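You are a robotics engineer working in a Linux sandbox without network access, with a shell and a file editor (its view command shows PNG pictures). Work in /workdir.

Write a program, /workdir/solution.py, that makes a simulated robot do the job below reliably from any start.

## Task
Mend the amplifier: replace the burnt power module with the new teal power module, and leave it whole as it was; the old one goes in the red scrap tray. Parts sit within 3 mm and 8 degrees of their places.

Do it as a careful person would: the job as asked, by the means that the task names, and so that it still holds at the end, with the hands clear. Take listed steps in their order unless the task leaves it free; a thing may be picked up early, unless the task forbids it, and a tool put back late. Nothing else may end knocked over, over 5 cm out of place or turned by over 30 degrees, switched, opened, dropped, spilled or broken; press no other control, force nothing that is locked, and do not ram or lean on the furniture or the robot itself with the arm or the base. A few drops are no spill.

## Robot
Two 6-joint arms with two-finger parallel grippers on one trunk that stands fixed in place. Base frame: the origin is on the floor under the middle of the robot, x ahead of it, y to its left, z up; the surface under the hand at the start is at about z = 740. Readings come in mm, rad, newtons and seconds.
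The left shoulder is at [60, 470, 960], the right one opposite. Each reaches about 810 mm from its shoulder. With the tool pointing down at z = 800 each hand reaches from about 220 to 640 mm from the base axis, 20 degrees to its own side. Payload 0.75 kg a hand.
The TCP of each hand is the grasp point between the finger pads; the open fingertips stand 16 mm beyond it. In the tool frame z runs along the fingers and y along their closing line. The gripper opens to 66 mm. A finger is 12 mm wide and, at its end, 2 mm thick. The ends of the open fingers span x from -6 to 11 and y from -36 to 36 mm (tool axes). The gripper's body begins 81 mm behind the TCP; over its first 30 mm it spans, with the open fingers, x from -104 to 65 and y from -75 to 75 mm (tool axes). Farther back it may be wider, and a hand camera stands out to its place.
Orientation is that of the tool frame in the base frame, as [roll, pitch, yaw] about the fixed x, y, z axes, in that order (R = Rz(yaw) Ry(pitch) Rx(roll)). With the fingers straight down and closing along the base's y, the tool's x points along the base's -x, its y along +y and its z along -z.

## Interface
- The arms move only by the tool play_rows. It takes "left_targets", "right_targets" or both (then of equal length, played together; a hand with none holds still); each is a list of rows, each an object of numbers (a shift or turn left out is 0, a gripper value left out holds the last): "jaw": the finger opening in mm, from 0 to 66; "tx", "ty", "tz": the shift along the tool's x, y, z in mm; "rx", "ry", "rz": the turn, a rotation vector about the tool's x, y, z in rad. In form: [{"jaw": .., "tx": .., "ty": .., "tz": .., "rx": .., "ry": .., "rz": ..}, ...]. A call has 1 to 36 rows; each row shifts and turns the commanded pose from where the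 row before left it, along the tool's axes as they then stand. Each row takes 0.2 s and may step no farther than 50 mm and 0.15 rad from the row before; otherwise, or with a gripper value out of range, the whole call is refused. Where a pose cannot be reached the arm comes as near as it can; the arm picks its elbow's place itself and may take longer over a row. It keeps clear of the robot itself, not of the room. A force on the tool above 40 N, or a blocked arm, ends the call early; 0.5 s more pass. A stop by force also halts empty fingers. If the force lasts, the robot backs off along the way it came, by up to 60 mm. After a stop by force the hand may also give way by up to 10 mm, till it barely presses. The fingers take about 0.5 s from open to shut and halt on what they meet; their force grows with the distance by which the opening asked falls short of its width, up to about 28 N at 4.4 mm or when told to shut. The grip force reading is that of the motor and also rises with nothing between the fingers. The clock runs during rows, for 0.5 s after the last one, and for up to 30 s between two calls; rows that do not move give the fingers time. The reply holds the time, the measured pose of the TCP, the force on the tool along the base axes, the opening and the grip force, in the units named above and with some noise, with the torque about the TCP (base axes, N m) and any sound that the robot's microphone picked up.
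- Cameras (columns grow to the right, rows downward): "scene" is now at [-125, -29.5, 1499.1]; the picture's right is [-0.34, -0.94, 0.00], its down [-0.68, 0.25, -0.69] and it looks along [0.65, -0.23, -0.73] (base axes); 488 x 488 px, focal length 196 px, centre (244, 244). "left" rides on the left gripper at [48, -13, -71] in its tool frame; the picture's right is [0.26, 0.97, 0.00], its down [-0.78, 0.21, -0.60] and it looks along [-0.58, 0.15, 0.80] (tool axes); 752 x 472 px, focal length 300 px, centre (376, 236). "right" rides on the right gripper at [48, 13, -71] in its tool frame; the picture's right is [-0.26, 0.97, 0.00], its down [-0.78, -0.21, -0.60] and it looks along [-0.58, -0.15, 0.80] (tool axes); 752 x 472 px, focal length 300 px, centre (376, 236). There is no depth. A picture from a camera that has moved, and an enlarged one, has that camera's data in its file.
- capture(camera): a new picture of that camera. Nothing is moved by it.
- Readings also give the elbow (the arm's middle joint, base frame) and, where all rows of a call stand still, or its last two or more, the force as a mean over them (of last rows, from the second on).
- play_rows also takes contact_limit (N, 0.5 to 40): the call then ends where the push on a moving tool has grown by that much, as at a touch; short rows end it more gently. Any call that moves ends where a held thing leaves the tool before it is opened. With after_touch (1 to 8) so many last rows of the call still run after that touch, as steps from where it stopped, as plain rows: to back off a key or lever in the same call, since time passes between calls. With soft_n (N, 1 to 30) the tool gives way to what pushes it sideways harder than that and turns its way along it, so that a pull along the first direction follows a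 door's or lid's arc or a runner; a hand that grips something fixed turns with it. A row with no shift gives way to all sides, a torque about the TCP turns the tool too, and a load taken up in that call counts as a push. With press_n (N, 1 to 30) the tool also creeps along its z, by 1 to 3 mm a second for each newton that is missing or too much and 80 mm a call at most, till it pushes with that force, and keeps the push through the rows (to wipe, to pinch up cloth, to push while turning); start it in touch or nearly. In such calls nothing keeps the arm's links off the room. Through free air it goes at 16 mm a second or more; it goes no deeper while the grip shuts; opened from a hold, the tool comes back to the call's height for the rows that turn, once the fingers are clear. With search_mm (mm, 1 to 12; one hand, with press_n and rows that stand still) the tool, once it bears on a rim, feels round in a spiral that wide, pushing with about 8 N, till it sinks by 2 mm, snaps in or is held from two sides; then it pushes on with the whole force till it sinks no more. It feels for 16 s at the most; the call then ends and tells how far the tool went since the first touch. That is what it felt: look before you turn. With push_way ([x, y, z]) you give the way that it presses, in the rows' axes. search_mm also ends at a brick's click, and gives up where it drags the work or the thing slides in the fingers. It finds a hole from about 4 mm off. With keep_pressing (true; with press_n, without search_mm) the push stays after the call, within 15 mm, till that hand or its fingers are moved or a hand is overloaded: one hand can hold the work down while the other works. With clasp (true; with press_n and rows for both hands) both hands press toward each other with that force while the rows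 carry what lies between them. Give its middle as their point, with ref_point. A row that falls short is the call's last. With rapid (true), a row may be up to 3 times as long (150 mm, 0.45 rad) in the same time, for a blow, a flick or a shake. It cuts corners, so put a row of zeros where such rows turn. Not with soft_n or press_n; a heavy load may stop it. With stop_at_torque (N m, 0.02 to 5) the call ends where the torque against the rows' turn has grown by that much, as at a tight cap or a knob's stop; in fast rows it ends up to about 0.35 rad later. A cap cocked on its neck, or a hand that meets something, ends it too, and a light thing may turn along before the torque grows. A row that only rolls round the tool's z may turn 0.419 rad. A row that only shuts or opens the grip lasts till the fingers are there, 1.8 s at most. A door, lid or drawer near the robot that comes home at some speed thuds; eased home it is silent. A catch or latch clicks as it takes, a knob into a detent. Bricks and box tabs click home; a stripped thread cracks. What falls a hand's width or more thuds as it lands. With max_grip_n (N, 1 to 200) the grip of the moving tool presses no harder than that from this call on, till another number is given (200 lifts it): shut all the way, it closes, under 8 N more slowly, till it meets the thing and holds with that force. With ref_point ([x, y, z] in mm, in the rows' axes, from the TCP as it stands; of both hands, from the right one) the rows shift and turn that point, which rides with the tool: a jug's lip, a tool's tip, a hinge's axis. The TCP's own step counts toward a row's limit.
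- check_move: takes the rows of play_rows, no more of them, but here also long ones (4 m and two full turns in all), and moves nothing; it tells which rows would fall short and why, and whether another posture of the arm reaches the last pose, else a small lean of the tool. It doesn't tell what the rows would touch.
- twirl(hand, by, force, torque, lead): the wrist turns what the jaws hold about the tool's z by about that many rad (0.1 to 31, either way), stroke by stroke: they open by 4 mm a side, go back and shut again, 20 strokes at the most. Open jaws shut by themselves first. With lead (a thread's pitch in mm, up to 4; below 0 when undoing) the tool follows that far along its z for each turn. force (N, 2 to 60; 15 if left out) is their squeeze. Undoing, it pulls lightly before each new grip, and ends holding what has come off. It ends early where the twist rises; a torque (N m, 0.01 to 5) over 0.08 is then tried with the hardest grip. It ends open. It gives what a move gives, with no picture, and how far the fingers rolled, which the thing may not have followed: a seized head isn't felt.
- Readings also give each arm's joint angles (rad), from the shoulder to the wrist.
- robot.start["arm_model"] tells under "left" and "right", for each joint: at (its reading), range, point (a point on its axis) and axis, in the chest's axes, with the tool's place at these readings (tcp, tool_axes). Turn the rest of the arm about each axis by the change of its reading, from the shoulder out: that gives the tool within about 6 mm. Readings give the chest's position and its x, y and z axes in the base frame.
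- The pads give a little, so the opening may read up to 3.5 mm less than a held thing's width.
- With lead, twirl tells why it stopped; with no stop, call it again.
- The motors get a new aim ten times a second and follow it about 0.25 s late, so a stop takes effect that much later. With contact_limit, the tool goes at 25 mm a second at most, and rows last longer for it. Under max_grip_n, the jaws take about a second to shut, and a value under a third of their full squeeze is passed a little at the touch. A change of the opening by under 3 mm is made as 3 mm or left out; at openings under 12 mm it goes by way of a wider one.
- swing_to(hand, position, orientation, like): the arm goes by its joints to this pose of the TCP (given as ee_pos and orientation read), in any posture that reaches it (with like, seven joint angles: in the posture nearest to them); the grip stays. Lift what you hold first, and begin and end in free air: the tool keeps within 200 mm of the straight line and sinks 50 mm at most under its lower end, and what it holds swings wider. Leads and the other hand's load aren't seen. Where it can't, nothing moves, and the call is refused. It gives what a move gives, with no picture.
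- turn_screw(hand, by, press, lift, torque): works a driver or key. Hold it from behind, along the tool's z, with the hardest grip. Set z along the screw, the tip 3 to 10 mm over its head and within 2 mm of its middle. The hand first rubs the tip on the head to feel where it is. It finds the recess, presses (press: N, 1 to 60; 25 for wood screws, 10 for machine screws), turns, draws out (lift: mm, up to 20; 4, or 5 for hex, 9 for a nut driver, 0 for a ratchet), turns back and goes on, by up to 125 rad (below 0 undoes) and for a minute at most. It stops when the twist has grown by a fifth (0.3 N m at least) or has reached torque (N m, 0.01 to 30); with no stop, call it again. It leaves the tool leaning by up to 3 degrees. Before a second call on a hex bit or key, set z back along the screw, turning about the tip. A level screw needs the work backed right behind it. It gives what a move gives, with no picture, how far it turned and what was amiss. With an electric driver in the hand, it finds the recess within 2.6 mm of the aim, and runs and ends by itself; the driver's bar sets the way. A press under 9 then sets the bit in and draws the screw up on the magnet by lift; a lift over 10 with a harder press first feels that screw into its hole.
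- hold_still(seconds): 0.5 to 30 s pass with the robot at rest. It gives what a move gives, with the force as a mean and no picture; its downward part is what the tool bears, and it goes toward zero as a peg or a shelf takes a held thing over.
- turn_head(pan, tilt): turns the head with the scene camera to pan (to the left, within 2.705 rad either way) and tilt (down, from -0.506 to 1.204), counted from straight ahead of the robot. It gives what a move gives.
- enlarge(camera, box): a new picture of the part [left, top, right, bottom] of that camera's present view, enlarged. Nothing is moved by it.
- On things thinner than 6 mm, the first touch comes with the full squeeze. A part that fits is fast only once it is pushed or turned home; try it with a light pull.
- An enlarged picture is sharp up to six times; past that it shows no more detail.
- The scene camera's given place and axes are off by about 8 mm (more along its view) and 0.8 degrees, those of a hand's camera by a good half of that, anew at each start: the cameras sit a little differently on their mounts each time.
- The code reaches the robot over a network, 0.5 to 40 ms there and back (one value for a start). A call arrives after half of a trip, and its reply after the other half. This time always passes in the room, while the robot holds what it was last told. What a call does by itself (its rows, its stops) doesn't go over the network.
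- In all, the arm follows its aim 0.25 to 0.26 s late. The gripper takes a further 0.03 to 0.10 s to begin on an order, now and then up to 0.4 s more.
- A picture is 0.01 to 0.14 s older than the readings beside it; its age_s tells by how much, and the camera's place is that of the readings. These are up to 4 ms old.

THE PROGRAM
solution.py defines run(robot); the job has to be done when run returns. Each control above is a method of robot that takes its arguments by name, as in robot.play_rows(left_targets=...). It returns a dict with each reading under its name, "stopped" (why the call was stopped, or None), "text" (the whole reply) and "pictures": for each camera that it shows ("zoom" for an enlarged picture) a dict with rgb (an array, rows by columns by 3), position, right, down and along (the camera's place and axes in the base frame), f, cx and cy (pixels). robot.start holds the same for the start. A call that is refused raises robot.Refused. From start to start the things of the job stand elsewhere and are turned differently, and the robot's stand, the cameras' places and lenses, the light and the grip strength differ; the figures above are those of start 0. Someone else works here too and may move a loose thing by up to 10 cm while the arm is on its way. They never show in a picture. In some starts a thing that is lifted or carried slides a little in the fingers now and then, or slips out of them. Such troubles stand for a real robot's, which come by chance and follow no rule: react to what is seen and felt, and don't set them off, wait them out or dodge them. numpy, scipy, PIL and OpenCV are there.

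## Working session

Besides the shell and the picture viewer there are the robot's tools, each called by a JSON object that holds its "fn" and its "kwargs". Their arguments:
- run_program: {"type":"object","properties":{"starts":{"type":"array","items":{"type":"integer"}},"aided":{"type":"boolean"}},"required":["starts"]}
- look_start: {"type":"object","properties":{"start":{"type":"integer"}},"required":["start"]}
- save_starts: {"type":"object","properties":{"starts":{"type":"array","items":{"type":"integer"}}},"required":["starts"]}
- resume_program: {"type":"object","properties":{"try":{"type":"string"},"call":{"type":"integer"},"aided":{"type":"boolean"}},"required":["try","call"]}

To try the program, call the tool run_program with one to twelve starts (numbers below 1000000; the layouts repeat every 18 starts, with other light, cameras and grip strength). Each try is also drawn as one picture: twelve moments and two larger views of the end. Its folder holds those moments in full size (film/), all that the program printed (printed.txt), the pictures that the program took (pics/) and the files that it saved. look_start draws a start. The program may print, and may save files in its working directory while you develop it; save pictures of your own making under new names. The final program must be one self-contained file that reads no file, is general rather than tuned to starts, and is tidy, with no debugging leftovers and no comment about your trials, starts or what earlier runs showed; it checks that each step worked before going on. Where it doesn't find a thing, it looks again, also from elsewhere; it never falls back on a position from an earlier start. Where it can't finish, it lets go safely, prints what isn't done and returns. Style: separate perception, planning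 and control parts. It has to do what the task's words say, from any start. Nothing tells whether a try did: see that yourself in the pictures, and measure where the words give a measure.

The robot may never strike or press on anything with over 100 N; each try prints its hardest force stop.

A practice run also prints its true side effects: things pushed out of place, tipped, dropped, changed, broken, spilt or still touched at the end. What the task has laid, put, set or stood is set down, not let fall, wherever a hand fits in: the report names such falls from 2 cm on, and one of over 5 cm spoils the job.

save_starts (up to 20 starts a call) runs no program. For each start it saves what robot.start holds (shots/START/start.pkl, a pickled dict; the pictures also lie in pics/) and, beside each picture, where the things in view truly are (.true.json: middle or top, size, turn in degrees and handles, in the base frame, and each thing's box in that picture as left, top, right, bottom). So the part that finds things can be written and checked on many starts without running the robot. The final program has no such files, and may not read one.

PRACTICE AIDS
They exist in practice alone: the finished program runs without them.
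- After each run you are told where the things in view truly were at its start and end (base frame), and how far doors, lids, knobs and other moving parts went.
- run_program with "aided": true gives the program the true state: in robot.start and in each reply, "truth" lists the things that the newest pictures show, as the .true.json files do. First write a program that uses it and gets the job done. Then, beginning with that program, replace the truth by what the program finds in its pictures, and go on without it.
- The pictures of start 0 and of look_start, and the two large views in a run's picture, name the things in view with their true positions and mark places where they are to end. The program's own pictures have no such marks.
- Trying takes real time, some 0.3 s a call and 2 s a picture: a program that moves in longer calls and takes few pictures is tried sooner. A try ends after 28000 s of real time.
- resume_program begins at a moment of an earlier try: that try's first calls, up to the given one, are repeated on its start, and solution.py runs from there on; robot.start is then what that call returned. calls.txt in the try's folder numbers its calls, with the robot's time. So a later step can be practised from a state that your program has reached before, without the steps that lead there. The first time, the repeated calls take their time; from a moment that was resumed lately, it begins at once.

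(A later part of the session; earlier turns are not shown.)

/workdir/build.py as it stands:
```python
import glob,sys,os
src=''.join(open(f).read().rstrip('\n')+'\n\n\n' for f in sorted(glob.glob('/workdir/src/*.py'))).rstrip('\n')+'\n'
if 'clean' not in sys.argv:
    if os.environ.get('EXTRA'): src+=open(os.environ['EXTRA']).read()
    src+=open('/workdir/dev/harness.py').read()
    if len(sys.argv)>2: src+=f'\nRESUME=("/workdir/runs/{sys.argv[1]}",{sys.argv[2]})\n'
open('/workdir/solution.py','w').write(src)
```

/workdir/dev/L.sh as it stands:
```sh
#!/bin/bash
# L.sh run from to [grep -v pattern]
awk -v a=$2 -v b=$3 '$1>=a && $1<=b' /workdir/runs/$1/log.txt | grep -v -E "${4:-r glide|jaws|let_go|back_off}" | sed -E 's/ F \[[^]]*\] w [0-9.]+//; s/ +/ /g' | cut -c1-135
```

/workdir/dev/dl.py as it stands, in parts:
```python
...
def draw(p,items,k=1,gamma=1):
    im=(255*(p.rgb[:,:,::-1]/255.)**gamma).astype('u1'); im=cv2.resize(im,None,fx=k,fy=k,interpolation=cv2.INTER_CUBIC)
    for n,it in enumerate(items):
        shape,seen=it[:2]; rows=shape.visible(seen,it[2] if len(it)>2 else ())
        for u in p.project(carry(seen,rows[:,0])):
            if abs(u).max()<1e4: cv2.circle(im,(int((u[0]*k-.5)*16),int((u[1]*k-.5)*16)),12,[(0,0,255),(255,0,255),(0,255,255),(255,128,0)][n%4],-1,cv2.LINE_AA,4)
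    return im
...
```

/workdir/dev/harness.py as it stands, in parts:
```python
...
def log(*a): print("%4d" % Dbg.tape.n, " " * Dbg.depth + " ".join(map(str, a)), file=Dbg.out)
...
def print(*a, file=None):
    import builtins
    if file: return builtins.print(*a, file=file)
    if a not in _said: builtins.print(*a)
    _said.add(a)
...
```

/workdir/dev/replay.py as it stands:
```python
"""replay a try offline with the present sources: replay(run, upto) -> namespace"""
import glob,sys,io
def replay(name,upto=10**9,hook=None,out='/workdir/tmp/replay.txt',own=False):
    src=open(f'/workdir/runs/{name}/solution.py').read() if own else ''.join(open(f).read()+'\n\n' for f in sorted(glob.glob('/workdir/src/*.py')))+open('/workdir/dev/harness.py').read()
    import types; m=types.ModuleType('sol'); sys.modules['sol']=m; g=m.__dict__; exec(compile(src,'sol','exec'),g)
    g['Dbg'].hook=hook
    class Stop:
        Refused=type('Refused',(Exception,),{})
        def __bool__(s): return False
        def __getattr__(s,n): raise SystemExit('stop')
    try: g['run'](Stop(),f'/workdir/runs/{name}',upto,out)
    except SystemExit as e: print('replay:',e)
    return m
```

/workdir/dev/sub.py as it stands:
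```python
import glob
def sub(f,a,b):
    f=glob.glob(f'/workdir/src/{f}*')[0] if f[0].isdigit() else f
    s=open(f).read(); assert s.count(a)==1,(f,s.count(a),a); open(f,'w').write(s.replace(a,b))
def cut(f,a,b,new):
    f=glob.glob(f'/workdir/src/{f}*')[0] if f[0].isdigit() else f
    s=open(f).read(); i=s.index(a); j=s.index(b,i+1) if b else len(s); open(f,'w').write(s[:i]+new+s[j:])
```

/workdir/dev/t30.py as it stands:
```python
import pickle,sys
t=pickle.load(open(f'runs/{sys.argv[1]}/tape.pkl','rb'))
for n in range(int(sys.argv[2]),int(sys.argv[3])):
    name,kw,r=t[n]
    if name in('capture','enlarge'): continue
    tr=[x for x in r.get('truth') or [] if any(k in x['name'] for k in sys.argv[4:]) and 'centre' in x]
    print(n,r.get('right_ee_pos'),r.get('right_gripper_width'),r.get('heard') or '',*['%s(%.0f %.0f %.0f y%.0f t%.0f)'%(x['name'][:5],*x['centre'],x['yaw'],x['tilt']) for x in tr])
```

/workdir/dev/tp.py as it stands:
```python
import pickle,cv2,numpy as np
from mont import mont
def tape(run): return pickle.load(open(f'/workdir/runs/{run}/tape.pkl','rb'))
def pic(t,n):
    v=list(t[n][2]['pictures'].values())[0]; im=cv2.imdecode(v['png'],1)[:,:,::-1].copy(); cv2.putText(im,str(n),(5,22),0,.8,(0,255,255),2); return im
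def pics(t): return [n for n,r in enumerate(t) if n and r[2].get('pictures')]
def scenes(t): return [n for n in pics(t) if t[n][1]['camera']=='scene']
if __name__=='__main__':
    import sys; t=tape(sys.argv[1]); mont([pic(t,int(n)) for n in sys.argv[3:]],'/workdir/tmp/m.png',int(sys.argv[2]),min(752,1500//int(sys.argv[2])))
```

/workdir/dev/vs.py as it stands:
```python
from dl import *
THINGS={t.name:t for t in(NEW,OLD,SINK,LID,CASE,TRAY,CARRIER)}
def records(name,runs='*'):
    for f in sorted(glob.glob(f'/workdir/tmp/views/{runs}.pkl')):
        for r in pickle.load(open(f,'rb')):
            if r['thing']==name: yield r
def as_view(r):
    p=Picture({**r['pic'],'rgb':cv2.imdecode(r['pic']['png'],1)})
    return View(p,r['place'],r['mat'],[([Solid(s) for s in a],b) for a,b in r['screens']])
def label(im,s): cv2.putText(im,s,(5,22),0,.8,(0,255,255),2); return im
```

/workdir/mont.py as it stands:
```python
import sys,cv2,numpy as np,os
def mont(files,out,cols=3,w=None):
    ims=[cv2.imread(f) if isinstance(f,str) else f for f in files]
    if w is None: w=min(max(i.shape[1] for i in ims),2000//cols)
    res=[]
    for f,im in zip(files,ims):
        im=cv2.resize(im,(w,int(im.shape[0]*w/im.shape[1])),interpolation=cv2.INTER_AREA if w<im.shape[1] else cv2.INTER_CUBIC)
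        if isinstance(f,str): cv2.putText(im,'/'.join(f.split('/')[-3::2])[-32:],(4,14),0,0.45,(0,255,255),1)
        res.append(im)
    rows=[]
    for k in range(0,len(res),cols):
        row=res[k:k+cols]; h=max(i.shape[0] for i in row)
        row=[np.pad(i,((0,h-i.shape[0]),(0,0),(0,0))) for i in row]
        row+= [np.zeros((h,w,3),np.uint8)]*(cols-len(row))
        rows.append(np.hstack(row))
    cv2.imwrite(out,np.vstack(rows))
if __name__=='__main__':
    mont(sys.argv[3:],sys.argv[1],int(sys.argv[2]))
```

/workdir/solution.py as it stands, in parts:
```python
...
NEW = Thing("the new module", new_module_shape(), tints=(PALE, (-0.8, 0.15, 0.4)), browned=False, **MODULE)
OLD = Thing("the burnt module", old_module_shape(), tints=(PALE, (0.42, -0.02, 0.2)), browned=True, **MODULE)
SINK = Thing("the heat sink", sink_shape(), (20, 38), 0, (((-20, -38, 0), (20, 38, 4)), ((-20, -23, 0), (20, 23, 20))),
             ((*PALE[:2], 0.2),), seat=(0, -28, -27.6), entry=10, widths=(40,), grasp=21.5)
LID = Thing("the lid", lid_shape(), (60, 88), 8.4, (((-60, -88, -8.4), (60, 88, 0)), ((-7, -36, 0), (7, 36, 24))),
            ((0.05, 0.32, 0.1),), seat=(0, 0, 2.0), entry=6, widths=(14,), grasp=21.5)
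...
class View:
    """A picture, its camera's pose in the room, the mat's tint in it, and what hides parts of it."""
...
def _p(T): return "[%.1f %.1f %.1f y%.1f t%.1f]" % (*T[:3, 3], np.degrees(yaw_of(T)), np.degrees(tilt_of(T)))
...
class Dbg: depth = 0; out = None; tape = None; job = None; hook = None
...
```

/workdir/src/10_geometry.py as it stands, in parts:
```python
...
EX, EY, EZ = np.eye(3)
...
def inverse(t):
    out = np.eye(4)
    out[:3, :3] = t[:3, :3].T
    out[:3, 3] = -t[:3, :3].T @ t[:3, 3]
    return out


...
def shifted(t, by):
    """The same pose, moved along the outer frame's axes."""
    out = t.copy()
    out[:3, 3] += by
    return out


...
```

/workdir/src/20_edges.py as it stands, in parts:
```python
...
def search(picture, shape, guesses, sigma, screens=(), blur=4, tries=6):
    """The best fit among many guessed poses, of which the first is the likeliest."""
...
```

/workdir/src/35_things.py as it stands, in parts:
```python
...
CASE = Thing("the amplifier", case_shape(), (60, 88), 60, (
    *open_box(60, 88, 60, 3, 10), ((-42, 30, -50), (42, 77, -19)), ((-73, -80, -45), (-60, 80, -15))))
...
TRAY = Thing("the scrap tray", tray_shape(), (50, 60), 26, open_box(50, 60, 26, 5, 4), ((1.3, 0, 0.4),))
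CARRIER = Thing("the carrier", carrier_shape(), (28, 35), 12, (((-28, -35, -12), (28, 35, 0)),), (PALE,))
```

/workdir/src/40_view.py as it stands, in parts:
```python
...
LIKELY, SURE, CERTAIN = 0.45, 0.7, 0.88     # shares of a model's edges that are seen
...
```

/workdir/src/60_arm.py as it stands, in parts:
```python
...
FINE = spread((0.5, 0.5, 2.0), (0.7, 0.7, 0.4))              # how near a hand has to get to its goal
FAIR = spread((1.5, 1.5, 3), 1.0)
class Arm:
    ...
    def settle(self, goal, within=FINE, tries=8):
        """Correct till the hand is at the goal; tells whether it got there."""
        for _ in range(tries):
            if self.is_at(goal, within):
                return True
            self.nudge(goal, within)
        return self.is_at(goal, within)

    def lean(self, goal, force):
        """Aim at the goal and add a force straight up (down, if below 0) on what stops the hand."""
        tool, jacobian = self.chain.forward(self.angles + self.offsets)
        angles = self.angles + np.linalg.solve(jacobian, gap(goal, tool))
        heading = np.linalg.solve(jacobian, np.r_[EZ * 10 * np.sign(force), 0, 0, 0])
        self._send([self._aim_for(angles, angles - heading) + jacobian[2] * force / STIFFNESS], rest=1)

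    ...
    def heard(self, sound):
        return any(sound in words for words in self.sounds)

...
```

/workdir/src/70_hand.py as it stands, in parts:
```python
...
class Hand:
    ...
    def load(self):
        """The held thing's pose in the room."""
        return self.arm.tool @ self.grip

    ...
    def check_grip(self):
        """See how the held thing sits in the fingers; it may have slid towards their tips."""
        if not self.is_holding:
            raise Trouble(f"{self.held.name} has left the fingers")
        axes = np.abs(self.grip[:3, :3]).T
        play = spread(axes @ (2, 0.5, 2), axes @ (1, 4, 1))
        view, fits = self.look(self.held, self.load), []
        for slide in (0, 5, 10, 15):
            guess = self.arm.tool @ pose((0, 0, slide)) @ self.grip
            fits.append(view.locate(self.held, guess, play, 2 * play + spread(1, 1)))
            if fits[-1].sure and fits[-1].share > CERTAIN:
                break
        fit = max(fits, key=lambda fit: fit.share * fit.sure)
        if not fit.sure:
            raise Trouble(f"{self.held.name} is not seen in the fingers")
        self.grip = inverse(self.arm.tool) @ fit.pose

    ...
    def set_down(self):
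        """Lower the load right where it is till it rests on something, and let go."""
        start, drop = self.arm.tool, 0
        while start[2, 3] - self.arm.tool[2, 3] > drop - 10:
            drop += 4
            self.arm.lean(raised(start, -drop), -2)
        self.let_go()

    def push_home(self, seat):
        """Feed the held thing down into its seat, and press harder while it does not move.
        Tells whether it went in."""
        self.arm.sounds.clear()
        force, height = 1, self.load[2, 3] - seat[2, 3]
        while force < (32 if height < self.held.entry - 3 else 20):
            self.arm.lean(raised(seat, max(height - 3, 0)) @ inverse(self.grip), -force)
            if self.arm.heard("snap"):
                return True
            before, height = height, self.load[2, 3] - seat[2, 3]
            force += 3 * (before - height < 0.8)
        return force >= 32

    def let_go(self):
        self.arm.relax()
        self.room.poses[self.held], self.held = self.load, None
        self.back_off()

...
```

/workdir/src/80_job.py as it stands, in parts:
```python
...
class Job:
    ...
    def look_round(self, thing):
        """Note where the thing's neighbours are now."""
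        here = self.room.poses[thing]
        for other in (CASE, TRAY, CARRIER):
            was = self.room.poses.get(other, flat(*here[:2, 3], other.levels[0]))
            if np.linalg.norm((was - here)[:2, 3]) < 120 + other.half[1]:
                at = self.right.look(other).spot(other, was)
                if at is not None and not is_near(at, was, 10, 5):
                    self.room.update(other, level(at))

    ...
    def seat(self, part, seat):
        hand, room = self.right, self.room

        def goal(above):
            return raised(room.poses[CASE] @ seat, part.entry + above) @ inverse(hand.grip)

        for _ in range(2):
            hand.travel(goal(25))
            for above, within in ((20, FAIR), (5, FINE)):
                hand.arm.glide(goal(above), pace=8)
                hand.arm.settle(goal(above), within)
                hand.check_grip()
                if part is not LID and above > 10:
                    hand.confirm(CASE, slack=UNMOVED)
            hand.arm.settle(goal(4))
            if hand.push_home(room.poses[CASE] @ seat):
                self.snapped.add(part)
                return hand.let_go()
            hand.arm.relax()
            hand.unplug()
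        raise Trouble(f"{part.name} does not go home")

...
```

```bash
cd /workdir; cat dev/t31.py; dev/L.sh 029_start79 197 227 'jaws|let_go|back_off|end_brace' | head -40; PYTHONPATH=$PYTHONPATH:dev:. python3 dev/t30.py 029_start79 206 227 teal; PYTHONPATH=$PYTHONPATH:dev:. python3 - <<'E'
from tp import *
t=tape('029_start74'); u=tape('029_start68'); mont([pic(t,n) for n in (247,250,255)]+[pic(u,173)],'/workdir/tmp/m.png',2,700)
E
```

```text
import sys,cv2,numpy as np
from replay import replay
from mont import mont
import dl
run=sys.argv[1]; want=[int(a) for a in sys.argv[2:]]
ims=[]
def hook(v,thing,r):
    m=sys.modules['sol']; n=m.Dbg.tape.n
    if n in want:
        fit=max([f for t,f in v.fits if t is thing],key=lambda f:f.share)
        im=dl.draw(v.picture,[(thing.shape,fit.seen,v.screens)]); cv2.putText(im,str(n),(5,22),0,.8,(0,255,255),2); ims.append(im)
        print(n,thing.name,round(fit.share,2),fit.count)
replay(run,max(want)+1,hook,own=True)
mont(ims,"tmp/m.png",2,752)
 197 grip 0.2 -0.4 1.5 -0.7 0.4 -0.1 load [552.1 -442.4 843.1 y90.5 t0.8] true(550 -448 832 y89 t1)
 197 seat new module [0.0 -28.0 -27.4 y180.0 t0.0]
 198 r glide [406.4 -45.8 809.0 y92.6 t0.7] miss 0.2 -2.3 -1.9 -0.0 0.1 0.2
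 199 r glide [405.6 -45.9 802.9 y93.1 t0.6] miss 1.0 -2.2 -0.8 -0.1 0.1 -0.3
 200 r settle [405.4 -48.5 800.4 y92.8 t1.0] miss 1.2 0.5 1.7 0.0 -0.3 -0.1 True
 201 grip 0.2 -0.5 1.3 -0.4 1.4 -0.3 load [405.3 -50.9 798.7 y-177.5 t0.8] true(408 -57 788 y2 t1)
 202 spot amplifier [404.9 -22.4 799.9 y2.6 t0.0] (0.97, 126) 1 true(402 -29 770 y2 t0)
 203 r glide [404.7 -49.9 785.7 y92.8 t1.9] miss 1.6 1.9 1.5 0.3 -0.3 0.1
 207 r settle [406.3 -48.1 786.7 y92.8 t1.7] miss -0.1 0.1 0.5 0.3 -0.1 0.1 True
 208 grip 0.2 -0.4 1.3 -0.3 1.6 -0.3 load [406.2 -50.5 785.0 y-177.5 t0.4] true(409 -57 775 y2 t1)
 208 r settle [406.3 -48.1 786.7 y92.8 t1.7] miss -0.0 0.2 -0.5 0.4 0.0 0.0 True
 208 push_home [406.1 -50.3 772.5 y-177.4 t0.0]
 209 r lean -1 [405.7 -46.7 785.0 y92.6 t1.7] miss 0.6 -1.2 -1.3 0.0 -0.0 0.2
 210 r lean -1 [405.8 -46.8 782.3 y92.7 t1.8] miss 0.5 -1.1 -0.3 0.0 -0.2 0.2
 211 r lean -1 [406.3 -46.2 781.2 y92.7 t1.6] miss 0.0 -1.7 -1.9 -0.2 0.0 0.2
 212 r lean -1 [406.4 -46.1 781.1 y92.7 t1.6] miss -0.1 -1.8 -2.9 -0.2 0.0 0.2
 213 r lean -4 [406.4 -46.1 781.1 y92.7 t1.5] miss -0.1 -1.8 -3.0 -0.3 0.1 0.2
 214 r lean -7 [406.4 -46.1 781.1 y92.7 t1.5] miss -0.1 -1.8 -3.0 -0.3 0.1 0.2
 215 r lean -10 [406.4 -46.2 781.0 y92.7 t1.5] miss -0.1 -1.7 -2.9 -0.3 0.1 0.2
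 216 r lean -13 [406.4 -46.2 780.9 y92.7 t1.5] miss -0.1 -1.7 -2.9 -0.3 0.1 0.2
 217 r lean -16 [406.1 -47.6 777.9 y92.5 t1.5] miss 0.2 -0.3 -0.0 -0.4 0.1 0.3
 218 r lean -16 [406.4 -48.0 776.6 y92.6 t1.6] miss -0.1 0.1 -1.7 -0.3 0.0 0.2
 219 r lean -16 [406.4 -48.1 776.6 y92.6 t1.5] miss -0.1 0.2 -2.4 -0.3 0.1 0.2
 220 r lean -19 [406.4 -48.1 776.5 y92.6 t1.5] miss -0.1 0.2 -2.3 -0.3 0.1 0.2
 221 r lean -22 [406.4 -48.1 776.5 y92.6 t1.5] miss -0.1 0.2 -2.3 -0.3 0.1 0.2
 222 r lean -25 [406.4 -48.1 776.4 y92.6 t1.5] miss -0.1 0.2 -2.2 -0.2 0.1 0.2
 223 r lean -28 [406.3 -48.2 776.4 y92.6 t1.5] miss -0.0 0.3 -2.2 -0.2 0.1 0.2
 224 r lean -31 [406.4 -48.2 776.3 y92.6 t1.7] miss -0.1 0.3 -2.1 0.0 -0.0 0.2
 227 r glide [406.5 -48.2 810.4 y92.6 t1.8] miss 0.9 0.3 1.0 0.1 -0.1 0.0
 227 fit new module
 227 observe new module
 227 observe amplifier
206 [410.3, -53.6, 786.6] 30.8  teal (410 -57 774 y-88 t1)
207 [409.4, -52.6, 786.5] 30.8  teal (409 -57 775 y-88 t1)
209 [408.8, -51.2, 784.8] 30.8  teal (408 -55 773 y-89 t1)
210 [408.8, -51.3, 782.1] 30.8  teal (408 -55 770 y-89 t1)
211 [409.3, -50.7, 781.0] 30.8  teal (409 -55 769 y-88 t1)
212 [409.4, -50.6, 780.9] 30.8  teal (409 -55 769 y-88 t1)
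213 [409.4, -50.6, 780.9] 30.8  teal (409 -55 769 y-88 t1)
214 [409.4, -50.6, 780.9] 30.8  teal (409 -55 769 y-89 t1)
215 [409.4, -50.7, 780.8] 30.8  teal (409 -55 769 y-89 t1)
216 [409.4, -50.7, 780.7] 30.8  teal (409 -55 769 y-89 t1)
217 [409.1, -52.1, 777.7] 30.8  teal (409 -56 767 y-89 t10)
218 [409.4, -52.5, 776.4] 30.8  teal (409 -57 766 y-89 t14)
219 [409.4, -52.6, 776.4] 30.8  teal (409 -57 766 y-89 t14)
220 [409.4, -52.6, 776.3] 30.8  teal (409 -57 766 y-89 t14)
221 [409.4, -52.6, 776.3] 30.8  teal (409 -57 766 y-89 t14)
222 [409.4, -52.6, 776.2] 30.8  teal (409 -57 766 y-89 t14)
223 [409.3, -52.7, 776.2] 30.8  teal (409 -57 766 y-89 t14)
224 [409.4, -52.7, 776.1] 30.8  teal (409 -57 766 y-89 t14)
225 [409.4, -52.7, 776.2] 30.8  teal (409 -57 766 y-89 t14)
226 [409.5, -52.6, 776.3] 46.0  teal (409 -57 766 y-89 t14)
```

View /workdir/tmp/m.png

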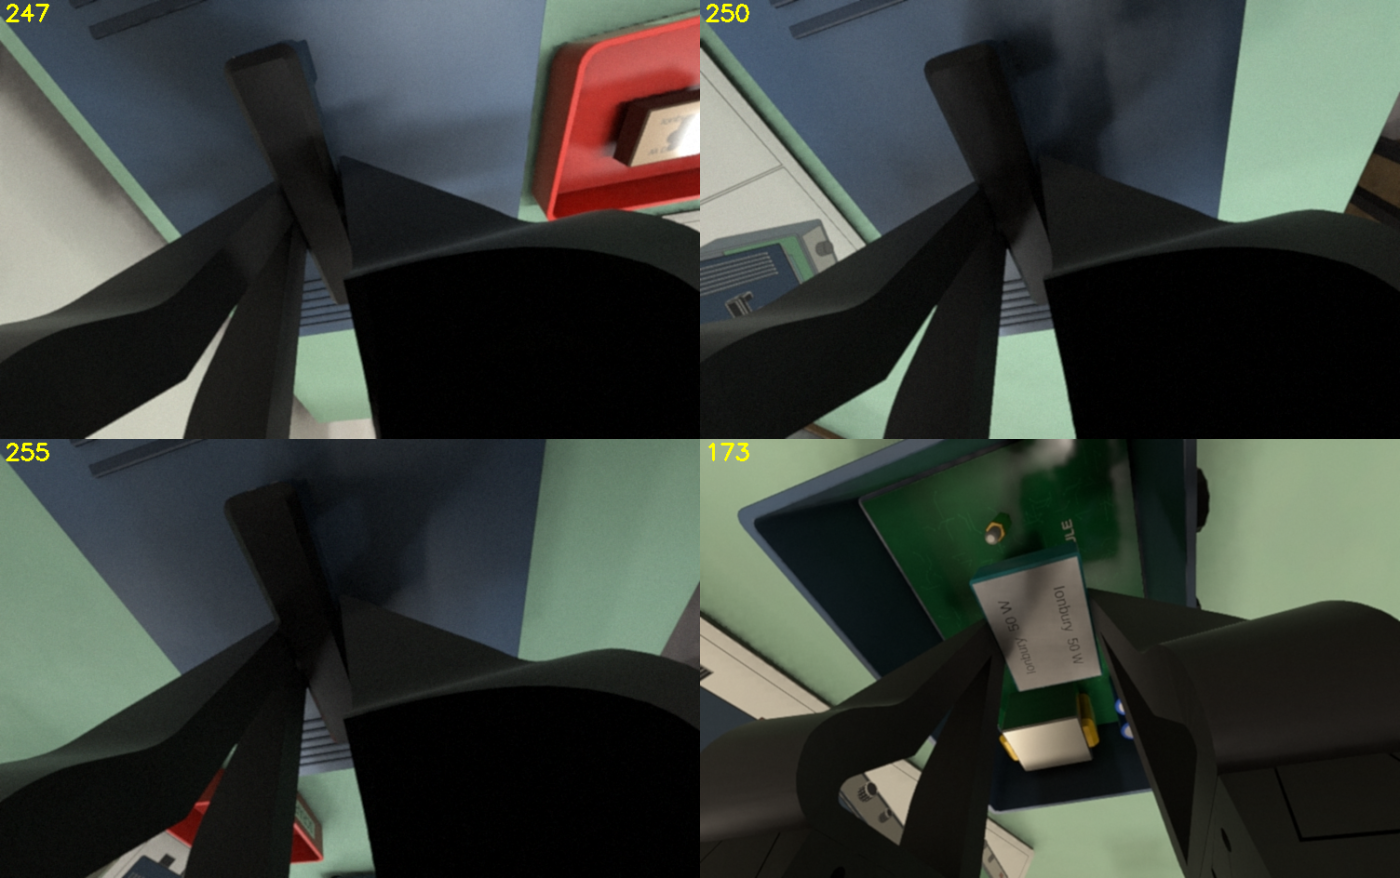

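```bash
cd /workdir; cat > dev/t45.py <<'E'
import sys,glob,re,pickle,numpy as np
np.set_printoptions(precision=1,suppress=True,linewidth=200)
for f in sorted(sum((glob.glob(f'runs/{a}*/log.txt') for a in sys.argv[1:]),[])):
    L=open(f).read().split('\n'); out=[]; part=None
    for i,l in enumerate(L):
        m=re.search(r' seat (\w+)',l)
        if m: part=m.group(1)
        if 'push_home' in l:
            rows=[]
            for k in L[i+1:]:
                m=re.search(r'lean (-?\d+) \[(\S+) (\S+) (\S+) .*miss (\S+) (\S+) (\S+)',k)
                if not m: break
                rows.append([float(x) for x in m.groups()])
            r=np.array(rows); e=r[:3,4:6]; j=np.abs(e).max(1).argmax()
            out.append('%s n%d F%d (%.1f %.1f)%s'%(part[:3],len(r),-r[-1,0],*e[j],'' if 'snap' in L[i+len(r)] else ' NOSNAP'))
    print(f[5:16],' | '.join(out))
E
python3 dev/t45.py 028 029; PYTHONPATH=$PYTHONPATH:dev:. python3 dev/t31.py 029_start68 173; cp tmp/m.png tmp/m2.png; grep -E 'spot amp' runs/029_start68/log.txt | head -12 | cut -c1-120
```

```text
028_start56 new n9 F13 (0.1 1.1) | hea n11 F19 (-0.3 -1.2) | lid n10 F16 (0.2 -0.5)
028_start57 new n8 F13 (0.1 0.7) | hea n10 F16 (0.7 0.6) | lid n9 F19 (-0.6 -1.1)
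028_start58 new n9 F13 (-0.4 -0.7) | hea n10 F13 (-0.3 1.2) | lid n6 F10 (0.2 0.6)
028_start59 new n10 F13 (-0.8 -0.7) | hea n10 F16 (-0.3 1.4) | lid n8 F19 (-0.1 0.6)
028_start60 new n8 F13 (0.5 -0.8) | hea n13 F19 (-0.4 -1.5) | lid n7 F13 (-0.1 -0.3)
028_start61 new n8 F10 (0.2 -0.6) | hea n11 F13 (0.6 0.7) | lid n7 F10 (-0.5 -0.7)
028_start62 new n9 F13 (-0.2 1.4) | hea n11 F19 (0.8 0.7) | lid n7 F13 (0.1 1.1)
028_start63 new n7 F10 (1.5 0.5) | hea n12 F22 (1.1 -0.2) | lid n8 F10 (-0.7 -0.9)
028_start64 new n10 F13 (-0.5 0.9) | hea n11 F16 (-0.6 -1.0) | lid n10 F16 (-0.2 0.7)
028_start65 new n11 F13 (0.3 -0.8) | hea n9 F13 (1.2 0.4) | lid n8 F13 (0.2 0.9)
028_start66 new n9 F10 (0.2 0.9) | hea n11 F13 (-0.3 -0.8) | lid n9 F16 (0.9 0.6)
028_start67 new n9 F13 (-0.5 -0.4) | hea n13 F25 (0.3 0.1) | lid n9 F19 (-1.4 -1.2)
029_start68 new n7 F10 (0.2 2.2) | hea n16 F19 (0.9 1.0) | lid n7 F10 (0.8 -0.8)
029_start69 new n10 F13 (-0.3 -1.7) | hea n12 F25 (-0.1 -0.8) | lid n9 F16 (-0.3 -0.8)
029_start70 new n9 F13 (0.2 -0.6) | hea n10 F16 (0.1 -0.6) | lid n9 F16 (-0.4 -0.2)
029_start71 new n9 F16 (-1.2 -0.7) | hea n11 F22 (-1.7 -1.5) | lid n12 F19 (-0.8 -0.3)
029_start72 new n9 F19 (-2.2 -1.3) NOSNAP | new n10 F13 (-0.6 -0.2) | hea n11 F13 (-0.8 -0.7) | lid n8 F16 (-0.3 -0.6)
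029_start73 new n8 F13 (1.8 0.4) | hea n10 F16 (1.4 -0.3) | lid n9 F16 (-1.5 -1.5)
029_start74 new n8 F10 (0.2 -0.7) | hea n10 F19 (0.4 1.0) | lid n9 F16 (0.7 -0.1)
029_start75 new n9 F13 (-0.8 -1.5) | hea n10 F13 (-0.0 0.5) | lid n10 F16 (-1.0 0.2)
029_start76 new n11 F13 (0.5 -1.7) | hea n11 F16 (0.4 0.8) | lid n5 F7 (0.7 1.0)
029_start77 new n7 F10 (1.5 1.7) | hea n13 F22 (0.2 1.2) | lid n7 F13 (0.5 0.9)
029_start78 new n9 F13 (-0.2 -0.7) | hea n11 F22 (-0.6 -0.8) | lid n9 F16 (-1.2 -0.1)
029_start79 new n16 F31 (0.0 -1.7) NOSNAP | new n4 F7 (0.2 -0.2) | hea n11 F19 (-0.8 -0.1) | lid n10 F16 (-0.8 -1.4)
173 the amplifier 0.42 122
fit the new module: the amplifier is no longer seen where it was
replay: stop
  53     spot amplifier [395.8 -18.7 800.1 y1.1 t0.1] (0.91, 215) 1 true(399 -30 770 y0 t0)
  90     spot amplifier [397.1 -28.4 797.3 y-2.9 t1.7] (0.96, 300) 1 true(399 -30 770 y0 t0)
  92     spot amplifier [409.7 -28.6 801.2 y-3.3 t1.0] (0.91, 325) 1 true(399 -30 770 y0 t0)
  94     spot amplifier [413.6 -26.1 798.7 y0.4 t0.3] (0.98, 238) 1 true(399 -30 770 y0 t0)
  96     spot amplifier [413.2 -26.3 801.6 y0.5 t0.3] (0.9, 341) 1 true(399 -30 770 y0 t0)
 100     spot amplifier [395.8 -18.7 800.1 y1.2 t0.2] (0.94, 259) 1 true(399 -30 770 y0 t0)
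 154     spot amplifier [397.9 -17.7 800.2 y2.5 t0.2] (0.92, 245) 1 true(401 -29 770 y1 t0)
 157    spot amplifier [387.9 -22.7 806.9 y0.7 t3.2] (0.78, 183) 3 true(401 -29 770 y1 t0)
 173    spot amplifier None (0.42, 122) 1 true(401 -29 770 y1 t0)
 191     spot amplifier [397.2 -17.5 800.1 y2.5 t0.2] (0.9, 247) 2 true(401 -29 770 y1 t0)
 194    spot amplifier [397.6 -19.1 800.8 y2.1 t0.3] (0.79, 158) 2 true(401 -29 770 y1 t0)
 210    spot amplifier [397.9 -17.8 800.1 y2.5 t0.1] (0.98, 127) 1 true(401 -29 770 y1 t0)
```

View /workdir/tmp/m2.png

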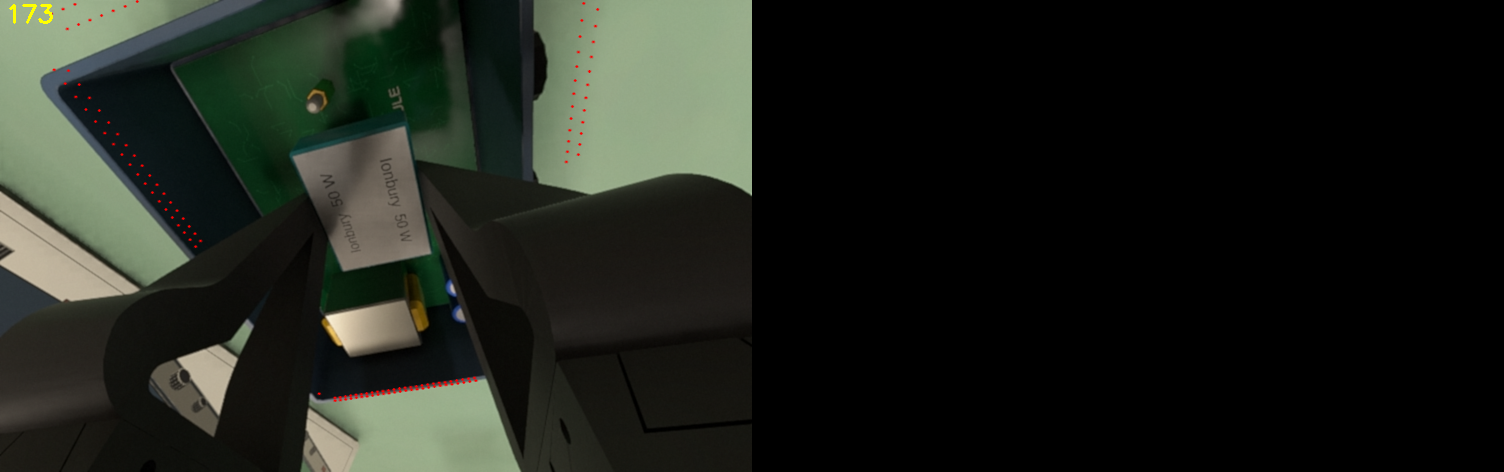

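```bash
cd /workdir; cat > dev/t46.py <<'E'
import sys,cv2,numpy as np,types
from mont import mont
import dl
run=sys.argv[1]; want=[int(a) for a in sys.argv[2:]]
src=open(f'/workdir/runs/{run}/solution.py').read()
m=types.ModuleType('sol'); sys.modules['sol']=m; exec(compile(src,'sol','exec'),m.__dict__)
loc=m.View.locate; ims=[]
def locate(v,thing,guess,slack,trust=None):
    f=loc(v,thing,guess,slack,trust); n=m.Dbg.tape.n
    if n in want:
        print(n,thing.name,round(f.share,2),f.count,m._p(f.pose))
        if n not in [i[0] for i in ims]: ims.append((n,dl.draw(v.picture,[(thing.shape,f.seen,v.screens)],gamma=.6)))
    return f
m.View.locate=locate
class Stop:
    Refused=type('Refused',(Exception,),{})
    def __bool__(s): return False
    def __getattr__(s,n): raise SystemExit('stop')
try: m.run(Stop(),f'/workdir/runs/{run}',max(want)+1,'/dev/null')
except SystemExit: pass
mont([i[1][:,:,::-1] for i in ims],"tmp/m.png",2,752)
E
PYTHONPATH=$PYTHONPATH:dev:. python3 dev/t46.py 029_start74 247 250 255 270; PYTHONPATH=$PYTHONPATH:dev:. python3 - <<'E'
from vs import *
for t in (LID,SINK,NEW,OLD):
    s=[r['share'] for r in records(t.name) if r['held']]; print(t.name,len(s),np.percentile(s,[0,3,10,50]))
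E
```

```text
247 the lid 0.85 88 [433.6 -483.5 826.1 y-90.3 t1.1]
247 the lid 0.85 88 [433.6 -483.5 826.1 y-90.3 t1.1]
247 the lid 0.58 91 [433.2 -482.8 824.9 y-90.0 t0.2]
247 the lid 0.27 101 [432.1 -483.8 811.4 y-90.7 t5.2]
250 the lid 0.93 87 [420.5 -39.7 828.4 y-0.7 t0.3]
250 the lid 0.93 87 [420.5 -39.7 828.4 y-0.7 t0.3]
250 the lid 0.93 87 [420.5 -39.7 828.4 y-0.7 t0.3]
250 the lid 0.36 81 [421.9 -40.5 822.5 y-1.2 t2.7]
refit the lid: the lid is not seen in the fingers
255 the lid 0.92 87 [360.1 -490.3 773.9 y0.0 t0.3]
255 the lid 0.92 87 [360.1 -490.3 773.9 y0.0 t0.3]
255 the lid 0.55 88 [359.8 -491.0 772.9 y-0.9 t1.5]
255 the lid 0.35 83 [361.0 -491.0 768.8 y-0.1 t1.4]
refit the lid: stopped in row 2 (right hand): the force on the tool passed its limit at 40 N (the readings are from after the stop); the commanded pose is now the measured one
270 the lid 0.83 72 [438.2 -480.0 774.5 y-89.6 t1.1]
270 the lid 0.79 77 [438.2 -479.3 774.2 y-89.6 t0.3]
270 the lid 0.43 74 [437.4 -482.1 765.0 y-90.3 t4.0]
270 the lid 0.26 92 [436.9 -479.9 759.9 y-89.8 t3.1]
the lid 139 [0.42 0.78 0.84 0.9 ]
the heat sink 109 [0.76 0.81 0.82 0.89]
the new module 71 [0.83 0.84 0.9  0.94]
the burnt module 39 [0.8  0.85 0.94 0.99]
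```

View /workdir/tmp/m.png

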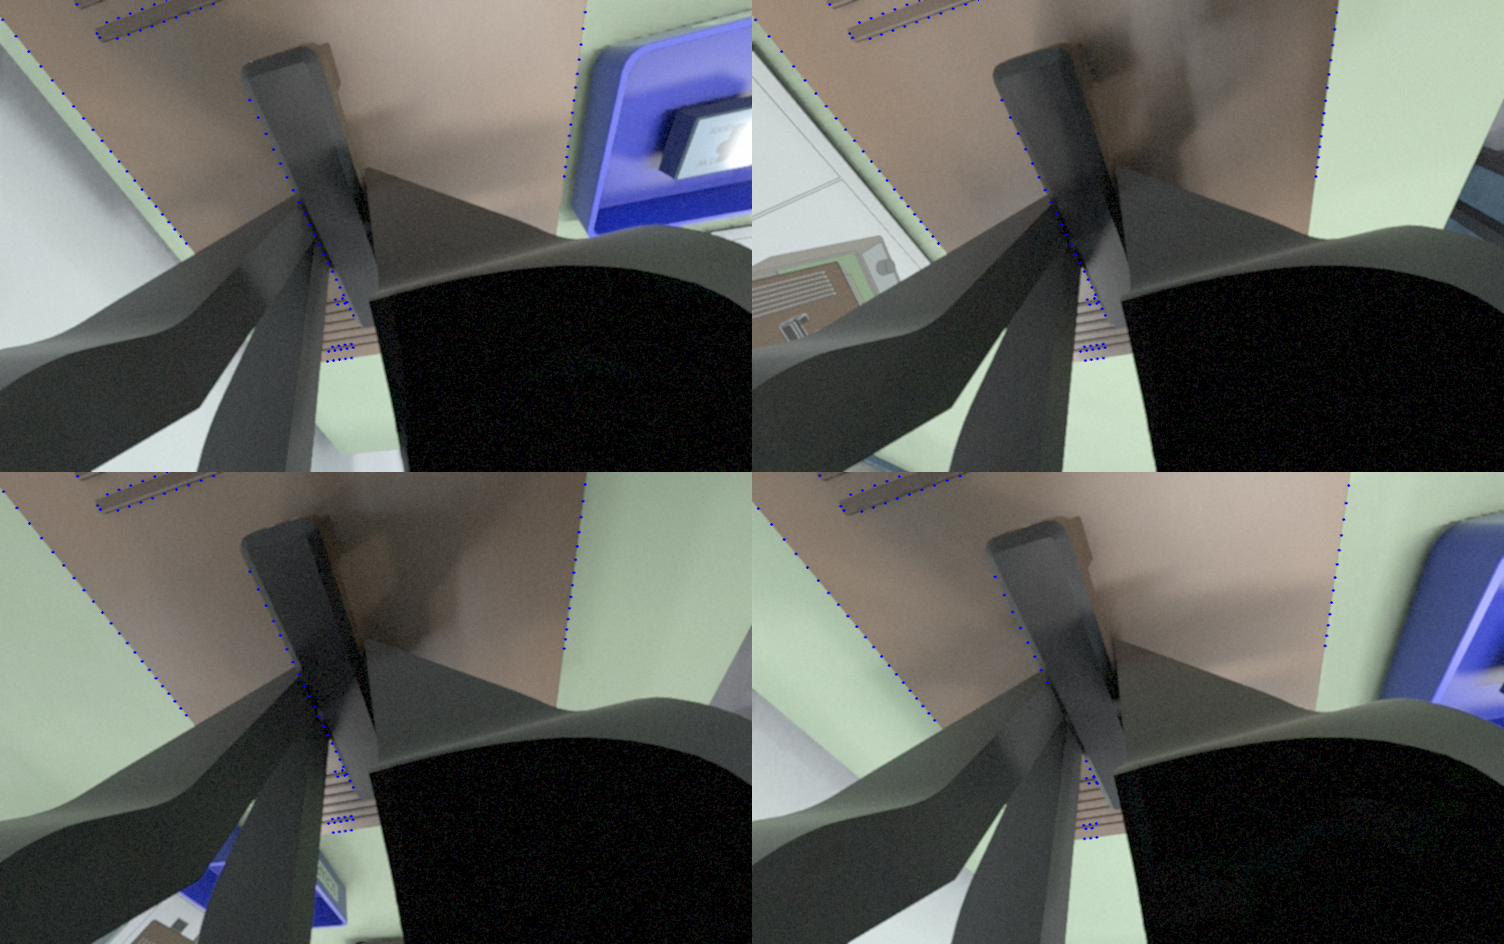

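```bash
cd /workdir; dev/L.sh 029_start72 262 285 'let_go|back_off|end_brace' | head -40; PYTHONPATH=$PYTHONPATH:dev:. python3 dev/t30.py 029_start72 274 281 lid; python3 - <<'E'
import pickle
t=pickle.load(open('/workdir/runs/029_start72/tape.pkl','rb'))
for n in (276,277,279):
    if 'text' in t[n][2]: print(n,t[n][0],len(t[n][1].get('right_targets',[])),t[n][2]['text'][:700].replace('\n',' | '))
E
```

```text
 262 r glide [449.5 -24.4 834.1 y91.3 t14.3] miss 1.4 1.1 1.8 0.7 -0.6 0.3
 263 spot amplifier [450.8 -23.2 800.3 y1.7 t0.1] (1.0, 155) 1 true(451 -29 770 y1 t0)
 263 observe lid
 264 r glide [488.2 -541.8 836.3 y90.1 t0.1] miss -0.5 -2.4 2.6 -0.0 0.1 -0.1
 265 spot lid [487.6 -490.3 747.6 y-90.1 t0.3] (1.0, 296) 1 true(490 -495 756 y89 t0)
 265 pick lid
 265 grasp[0.0 0.4 21.9 y90.0 t15.0] w14 o28 True
 265 close_on lid grasp[0.0 0.4 21.9 y90.0 t15.0] w14 o28 True
 266 r jaws [488.5 -541.9 836.4 y90.1 t0.1] miss 
 267 r glide [480.6 -491.1 805.1 y-0.1 t15.3] miss -1.7 0.8 -1.7 0.0 0.3 -0.1
 268 spot lid [488.6 -490.6 747.6 y-90.0 t0.3] (0.97, 205) 1 true(490 -495 756 y89 t0)
 268 r settle [480.6 -491.1 805.1 y-0.1 t15.3] miss -0.7 0.5 -1.8 0.0 0.3 0.1 True
 269 r glide [484.9 -490.3 768.4 y-0.1 t14.5] miss 4.0 -0.2 1.0 0.0 -0.5 0.1
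 276 r settle [489.2 -490.2 768.9 y-0.0 t15.0] miss -0.3 -0.3 0.5 0.1 -0.0 0.0 True
 277 spot lid [488.7 -490.3 747.2 y-89.9 t0.3] (0.91, 190) 1 true(490 -495 756 y89 t0)
 277 r settle [489.2 -490.2 768.9 y-0.0 t15.0] miss -0.2 -0.0 0.2 0.1 -0.0 0.1 True
 278 r jaws [488.9 -490.1 768.7 y-0.2 t14.9] miss 
 278 lift T[488.9 -490.1 768.7 y-0.2 t14.9]
 279 !! glide Trouble('stopped in row 6 (right hand): the held thing left the tool; the commanded pose is now the measured one')
 279 recover
 280 r jaws [485.9 -488.6 817.6 y-0.0 t14.5] miss 
 281 r glide [480.7 -488.2 860.2 y0.0 t16.3] miss -3.6 -0.6 -8.8 -0.2 1.8 -0.1
 282 r glide [480.5 -487.9 863.1 y0.0 t16.6] miss 0.2 -0.3 -2.9 -0.0 0.2 -0.0
 283 fit lid
 283 gauge_case lid
 283 observe amplifier
 284 r glide [449.6 -81.6 874.0 y89.8 t0.4] miss 1.2 4.4 1.3 0.4 -0.1 0.2
 285 spot amplifier [450.6 -23.5 800.2 y1.6 t0.1] (0.96, 209) 1 true(451 -29 770 y1 t0)
 285 grasp[0.0 0.4 21.9 y90.0 t15.0] w14 o28 True
274 [492.2, -493.1, 770.0] 28.1  ampli(490 -495 756 y179 t0)
275 [491.7, -492.8, 769.6] 28.1  ampli(490 -495 756 y179 t0)
276 [491.2, -492.4, 769.0] 28.1  ampli(490 -495 756 y179 t0)
278 [490.9, -492.3, 768.8] 13.3  ampli(489 -495 756 y179 t0)
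279 [488.1, -492.5, 817.7] 0.0  ampli(487 -494 756 y179 t0)
280 [487.9, -491.4, 817.6] 28.1  ampli(487 -494 756 y179 t0)
276 play_rows 2 time: 328.7 | left_ee_pos: [282.3, 309.3, 1003.7] | left_orientation: [3.107, 0.033, 3.117] | left_contact_force: [-0.1, -0.4, -0.4] | left_wrist_torque: [0.03, 0.01, -0.02] | left_gripper_width: 0.0 | left_grasp_force: 24.1 | left_joint angles: [0.661, -0.264, 0.0, 2.042, -0.049, 1.358, 0.646] | left_elbow: [44.0, 482.9, 1265.1] | right_ee_pos: [491.2, -492.4, 769.0] | right_orientation: [-3.113, 0.27, -3.08] | right_contact_force: [3.5, -0.9, 1.5] | right_wrist_torque: [0.01, -0.18, -0.07] | right_gripper_width: 28.1 | right_grasp_force: 0.0 | right_joint angles: [-0.054, 0.487, 0.0, 1.99, 0.007, 0.394, -0.119] | right_elbow: [253.0, -480.0, 1197.1] | right joints allow a turn about the tool's z of: [3.142, -2.967] | chest p
277 capture 0 taken
279 play_rows 10 time: 332.2 | left_ee_pos: [282.1, 309.4, 1003.7] | left_orientation: [3.107, 0.033, 3.117] | left_contact_force: [-0.3, -0.1, 0.0] | left_wrist_torque: [-0.02, 0.01, -0.01] | left_gripper_width: 0.0 | left_grasp_force: 23.9 | left_joint angles: [0.661, -0.264, 0.0, 2.042, -0.049, 1.358, 0.646] | left_elbow: [44.0, 482.9, 1265.1] | right_ee_pos: [488.1, -492.5, 817.7] | right_orientation: [-3.115, 0.262, -3.084] | right_contact_force: [-1.4, -1.3, -1.4] | right_wrist_torque: [0.02, -0.26, -0.04] | right_gripper_width: 0.0 | right_grasp_force: 26.1 | right_joint angles: [-0.054, 0.361, 0.0, 1.981, 0.005, 0.538, -0.113] | right_elbow: [221.2, -479.0, 1219.9] | right joints allow a turn about the tool's z of: [3.142, -2.967] | ch
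```

```bash
cd /workdir; cat > tmp/p.py <<'E'
from sub import *
sub('70','''            if fits[-1].sure and fits[-1].share > CERTAIN:
                break
        fit = max(fits, key=lambda fit: fit.share * fit.sure)
        if not fit.sure:''','''            if fits[-1].share > CERTAIN:
                break
        fit = max(fits, key=lambda fit: fit.share)
        if fit.share < SURE:''')
sub('70','''> drop - 10:
            drop += 4''','''> drop - 5.5:
            drop += 3''')
cut('70','    def push_home','    def let_go','''    def push_home(self, seat):
        """Feed the held thing down into its seat: steer till it has entered, and press harder while
        it does not move. Tells whether it went in."""
        self.arm.sounds.clear()
        force, steer, height = 1, np.zeros(3), self.load[2, 3] - seat[2, 3]
        while force < (32 if height < self.held.entry - 3 else 20):
            self.arm.lean(shifted(seat, steer + EZ * max(height - 3, 0)) @ inverse(self.grip), -force)
            if self.arm.heard("snap"):
                return True
            off = (self.load - seat)[:3, 3]
            force, height = force + 3 * (height - off[2] < 0.8), off[2]
            if height > self.held.entry - 3:
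                steer[:2] = np.clip(steer[:2] - 0.7 * off[:2], -3, 3)
        return force >= 32

''')
sub('80','((20, FAIR), (5, FINE))','((20, FAIR), (8, FINE))')
sub('80','hand.arm.settle(goal(4))','hand.arm.settle(goal(7))')
sub('80','for other in (CASE, TRAY, CARRIER):','for other in (TRAY, CARRIER):')
E
PYTHONPATH=$PYTHONPATH:dev:. python3 tmp/p.py; python3 build.py
cat > dev/t45.py <<'E'
import sys,glob,re,pickle,numpy as np
np.set_printoptions(precision=1,suppress=True,linewidth=200)
E={'new':8,'hea':10,'lid':6}; allv=[]
for f in sorted(sum((glob.glob(f'runs/{a}*/log.txt') for a in sys.argv[1:]),[])):
    L=open(f).read().split('\n'); out=[]; part=None
    for i,l in enumerate(L):
        m=re.search(r' seat (\w+)',l)
        if m: part=m.group(1)[:3]
        m=re.search(r'grip .* load \[(\S+) (\S+) (\S+)',l)
        if m: load=np.array([float(x) for x in m.groups()]); rel=load-tool
        m=re.search(r' r \w+ (?:-?\d+ )?\[(\S+) (\S+) (\S+)',l)
        if m: tool=np.array([float(x) for x in m.groups()])
        m=re.search(r'push_home \[(\S+) (\S+) (\S+)',l)
        if m:
            seat=np.array([float(x) for x in m.groups()]); rows=[]
            for k in L[i+1:]:
                m=re.search(r'lean (-?\d+) \[(\S+) (\S+) (\S+) ',k)
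                if not m: break
                rows.append([float(x) for x in m.groups()])
            r=np.array(rows); off=r[:,1:]+rel-seat; j=np.abs(off[:,2]-E[part]).argmin(); allv.append(off[j,:2])
            out.append('%s n%d F%d (%.1f %.1f)%s'%(part,len(r),-r[-1,0],*off[j,:2],'' if 'snap' in L[i+len(r)] else ' NOSNAP'))
    if os.environ.get('V') if (os:=__import__('os')) else 0 or 0: print(f[5:16],' | '.join(out))
    elif any('NOSNAP' in o for o in out): print(f[5:16],' | '.join(out))
print('miss at entry 50/90/100%',np.percentile(np.abs(allv).max(1),[50,90,100]),len(allv))
E
python3 dev/t45.py 028 029
```

```text
029_start72 new n9 F19 (1.4 0.2) NOSNAP | new n10 F13 (0.2 0.3) | hea n11 F13 (0.7 0.6) | lid n8 F16 (-0.1 0.3)
029_start79 new n16 F31 (-0.4 1.1) NOSNAP | new n4 F7 (-0.2 0.1) | hea n11 F19 (0.1 -0.3) | lid n10 F16 (0.9 1.5)
miss at entry 50/90/100% [0.7 1.4 2.1] 74
```

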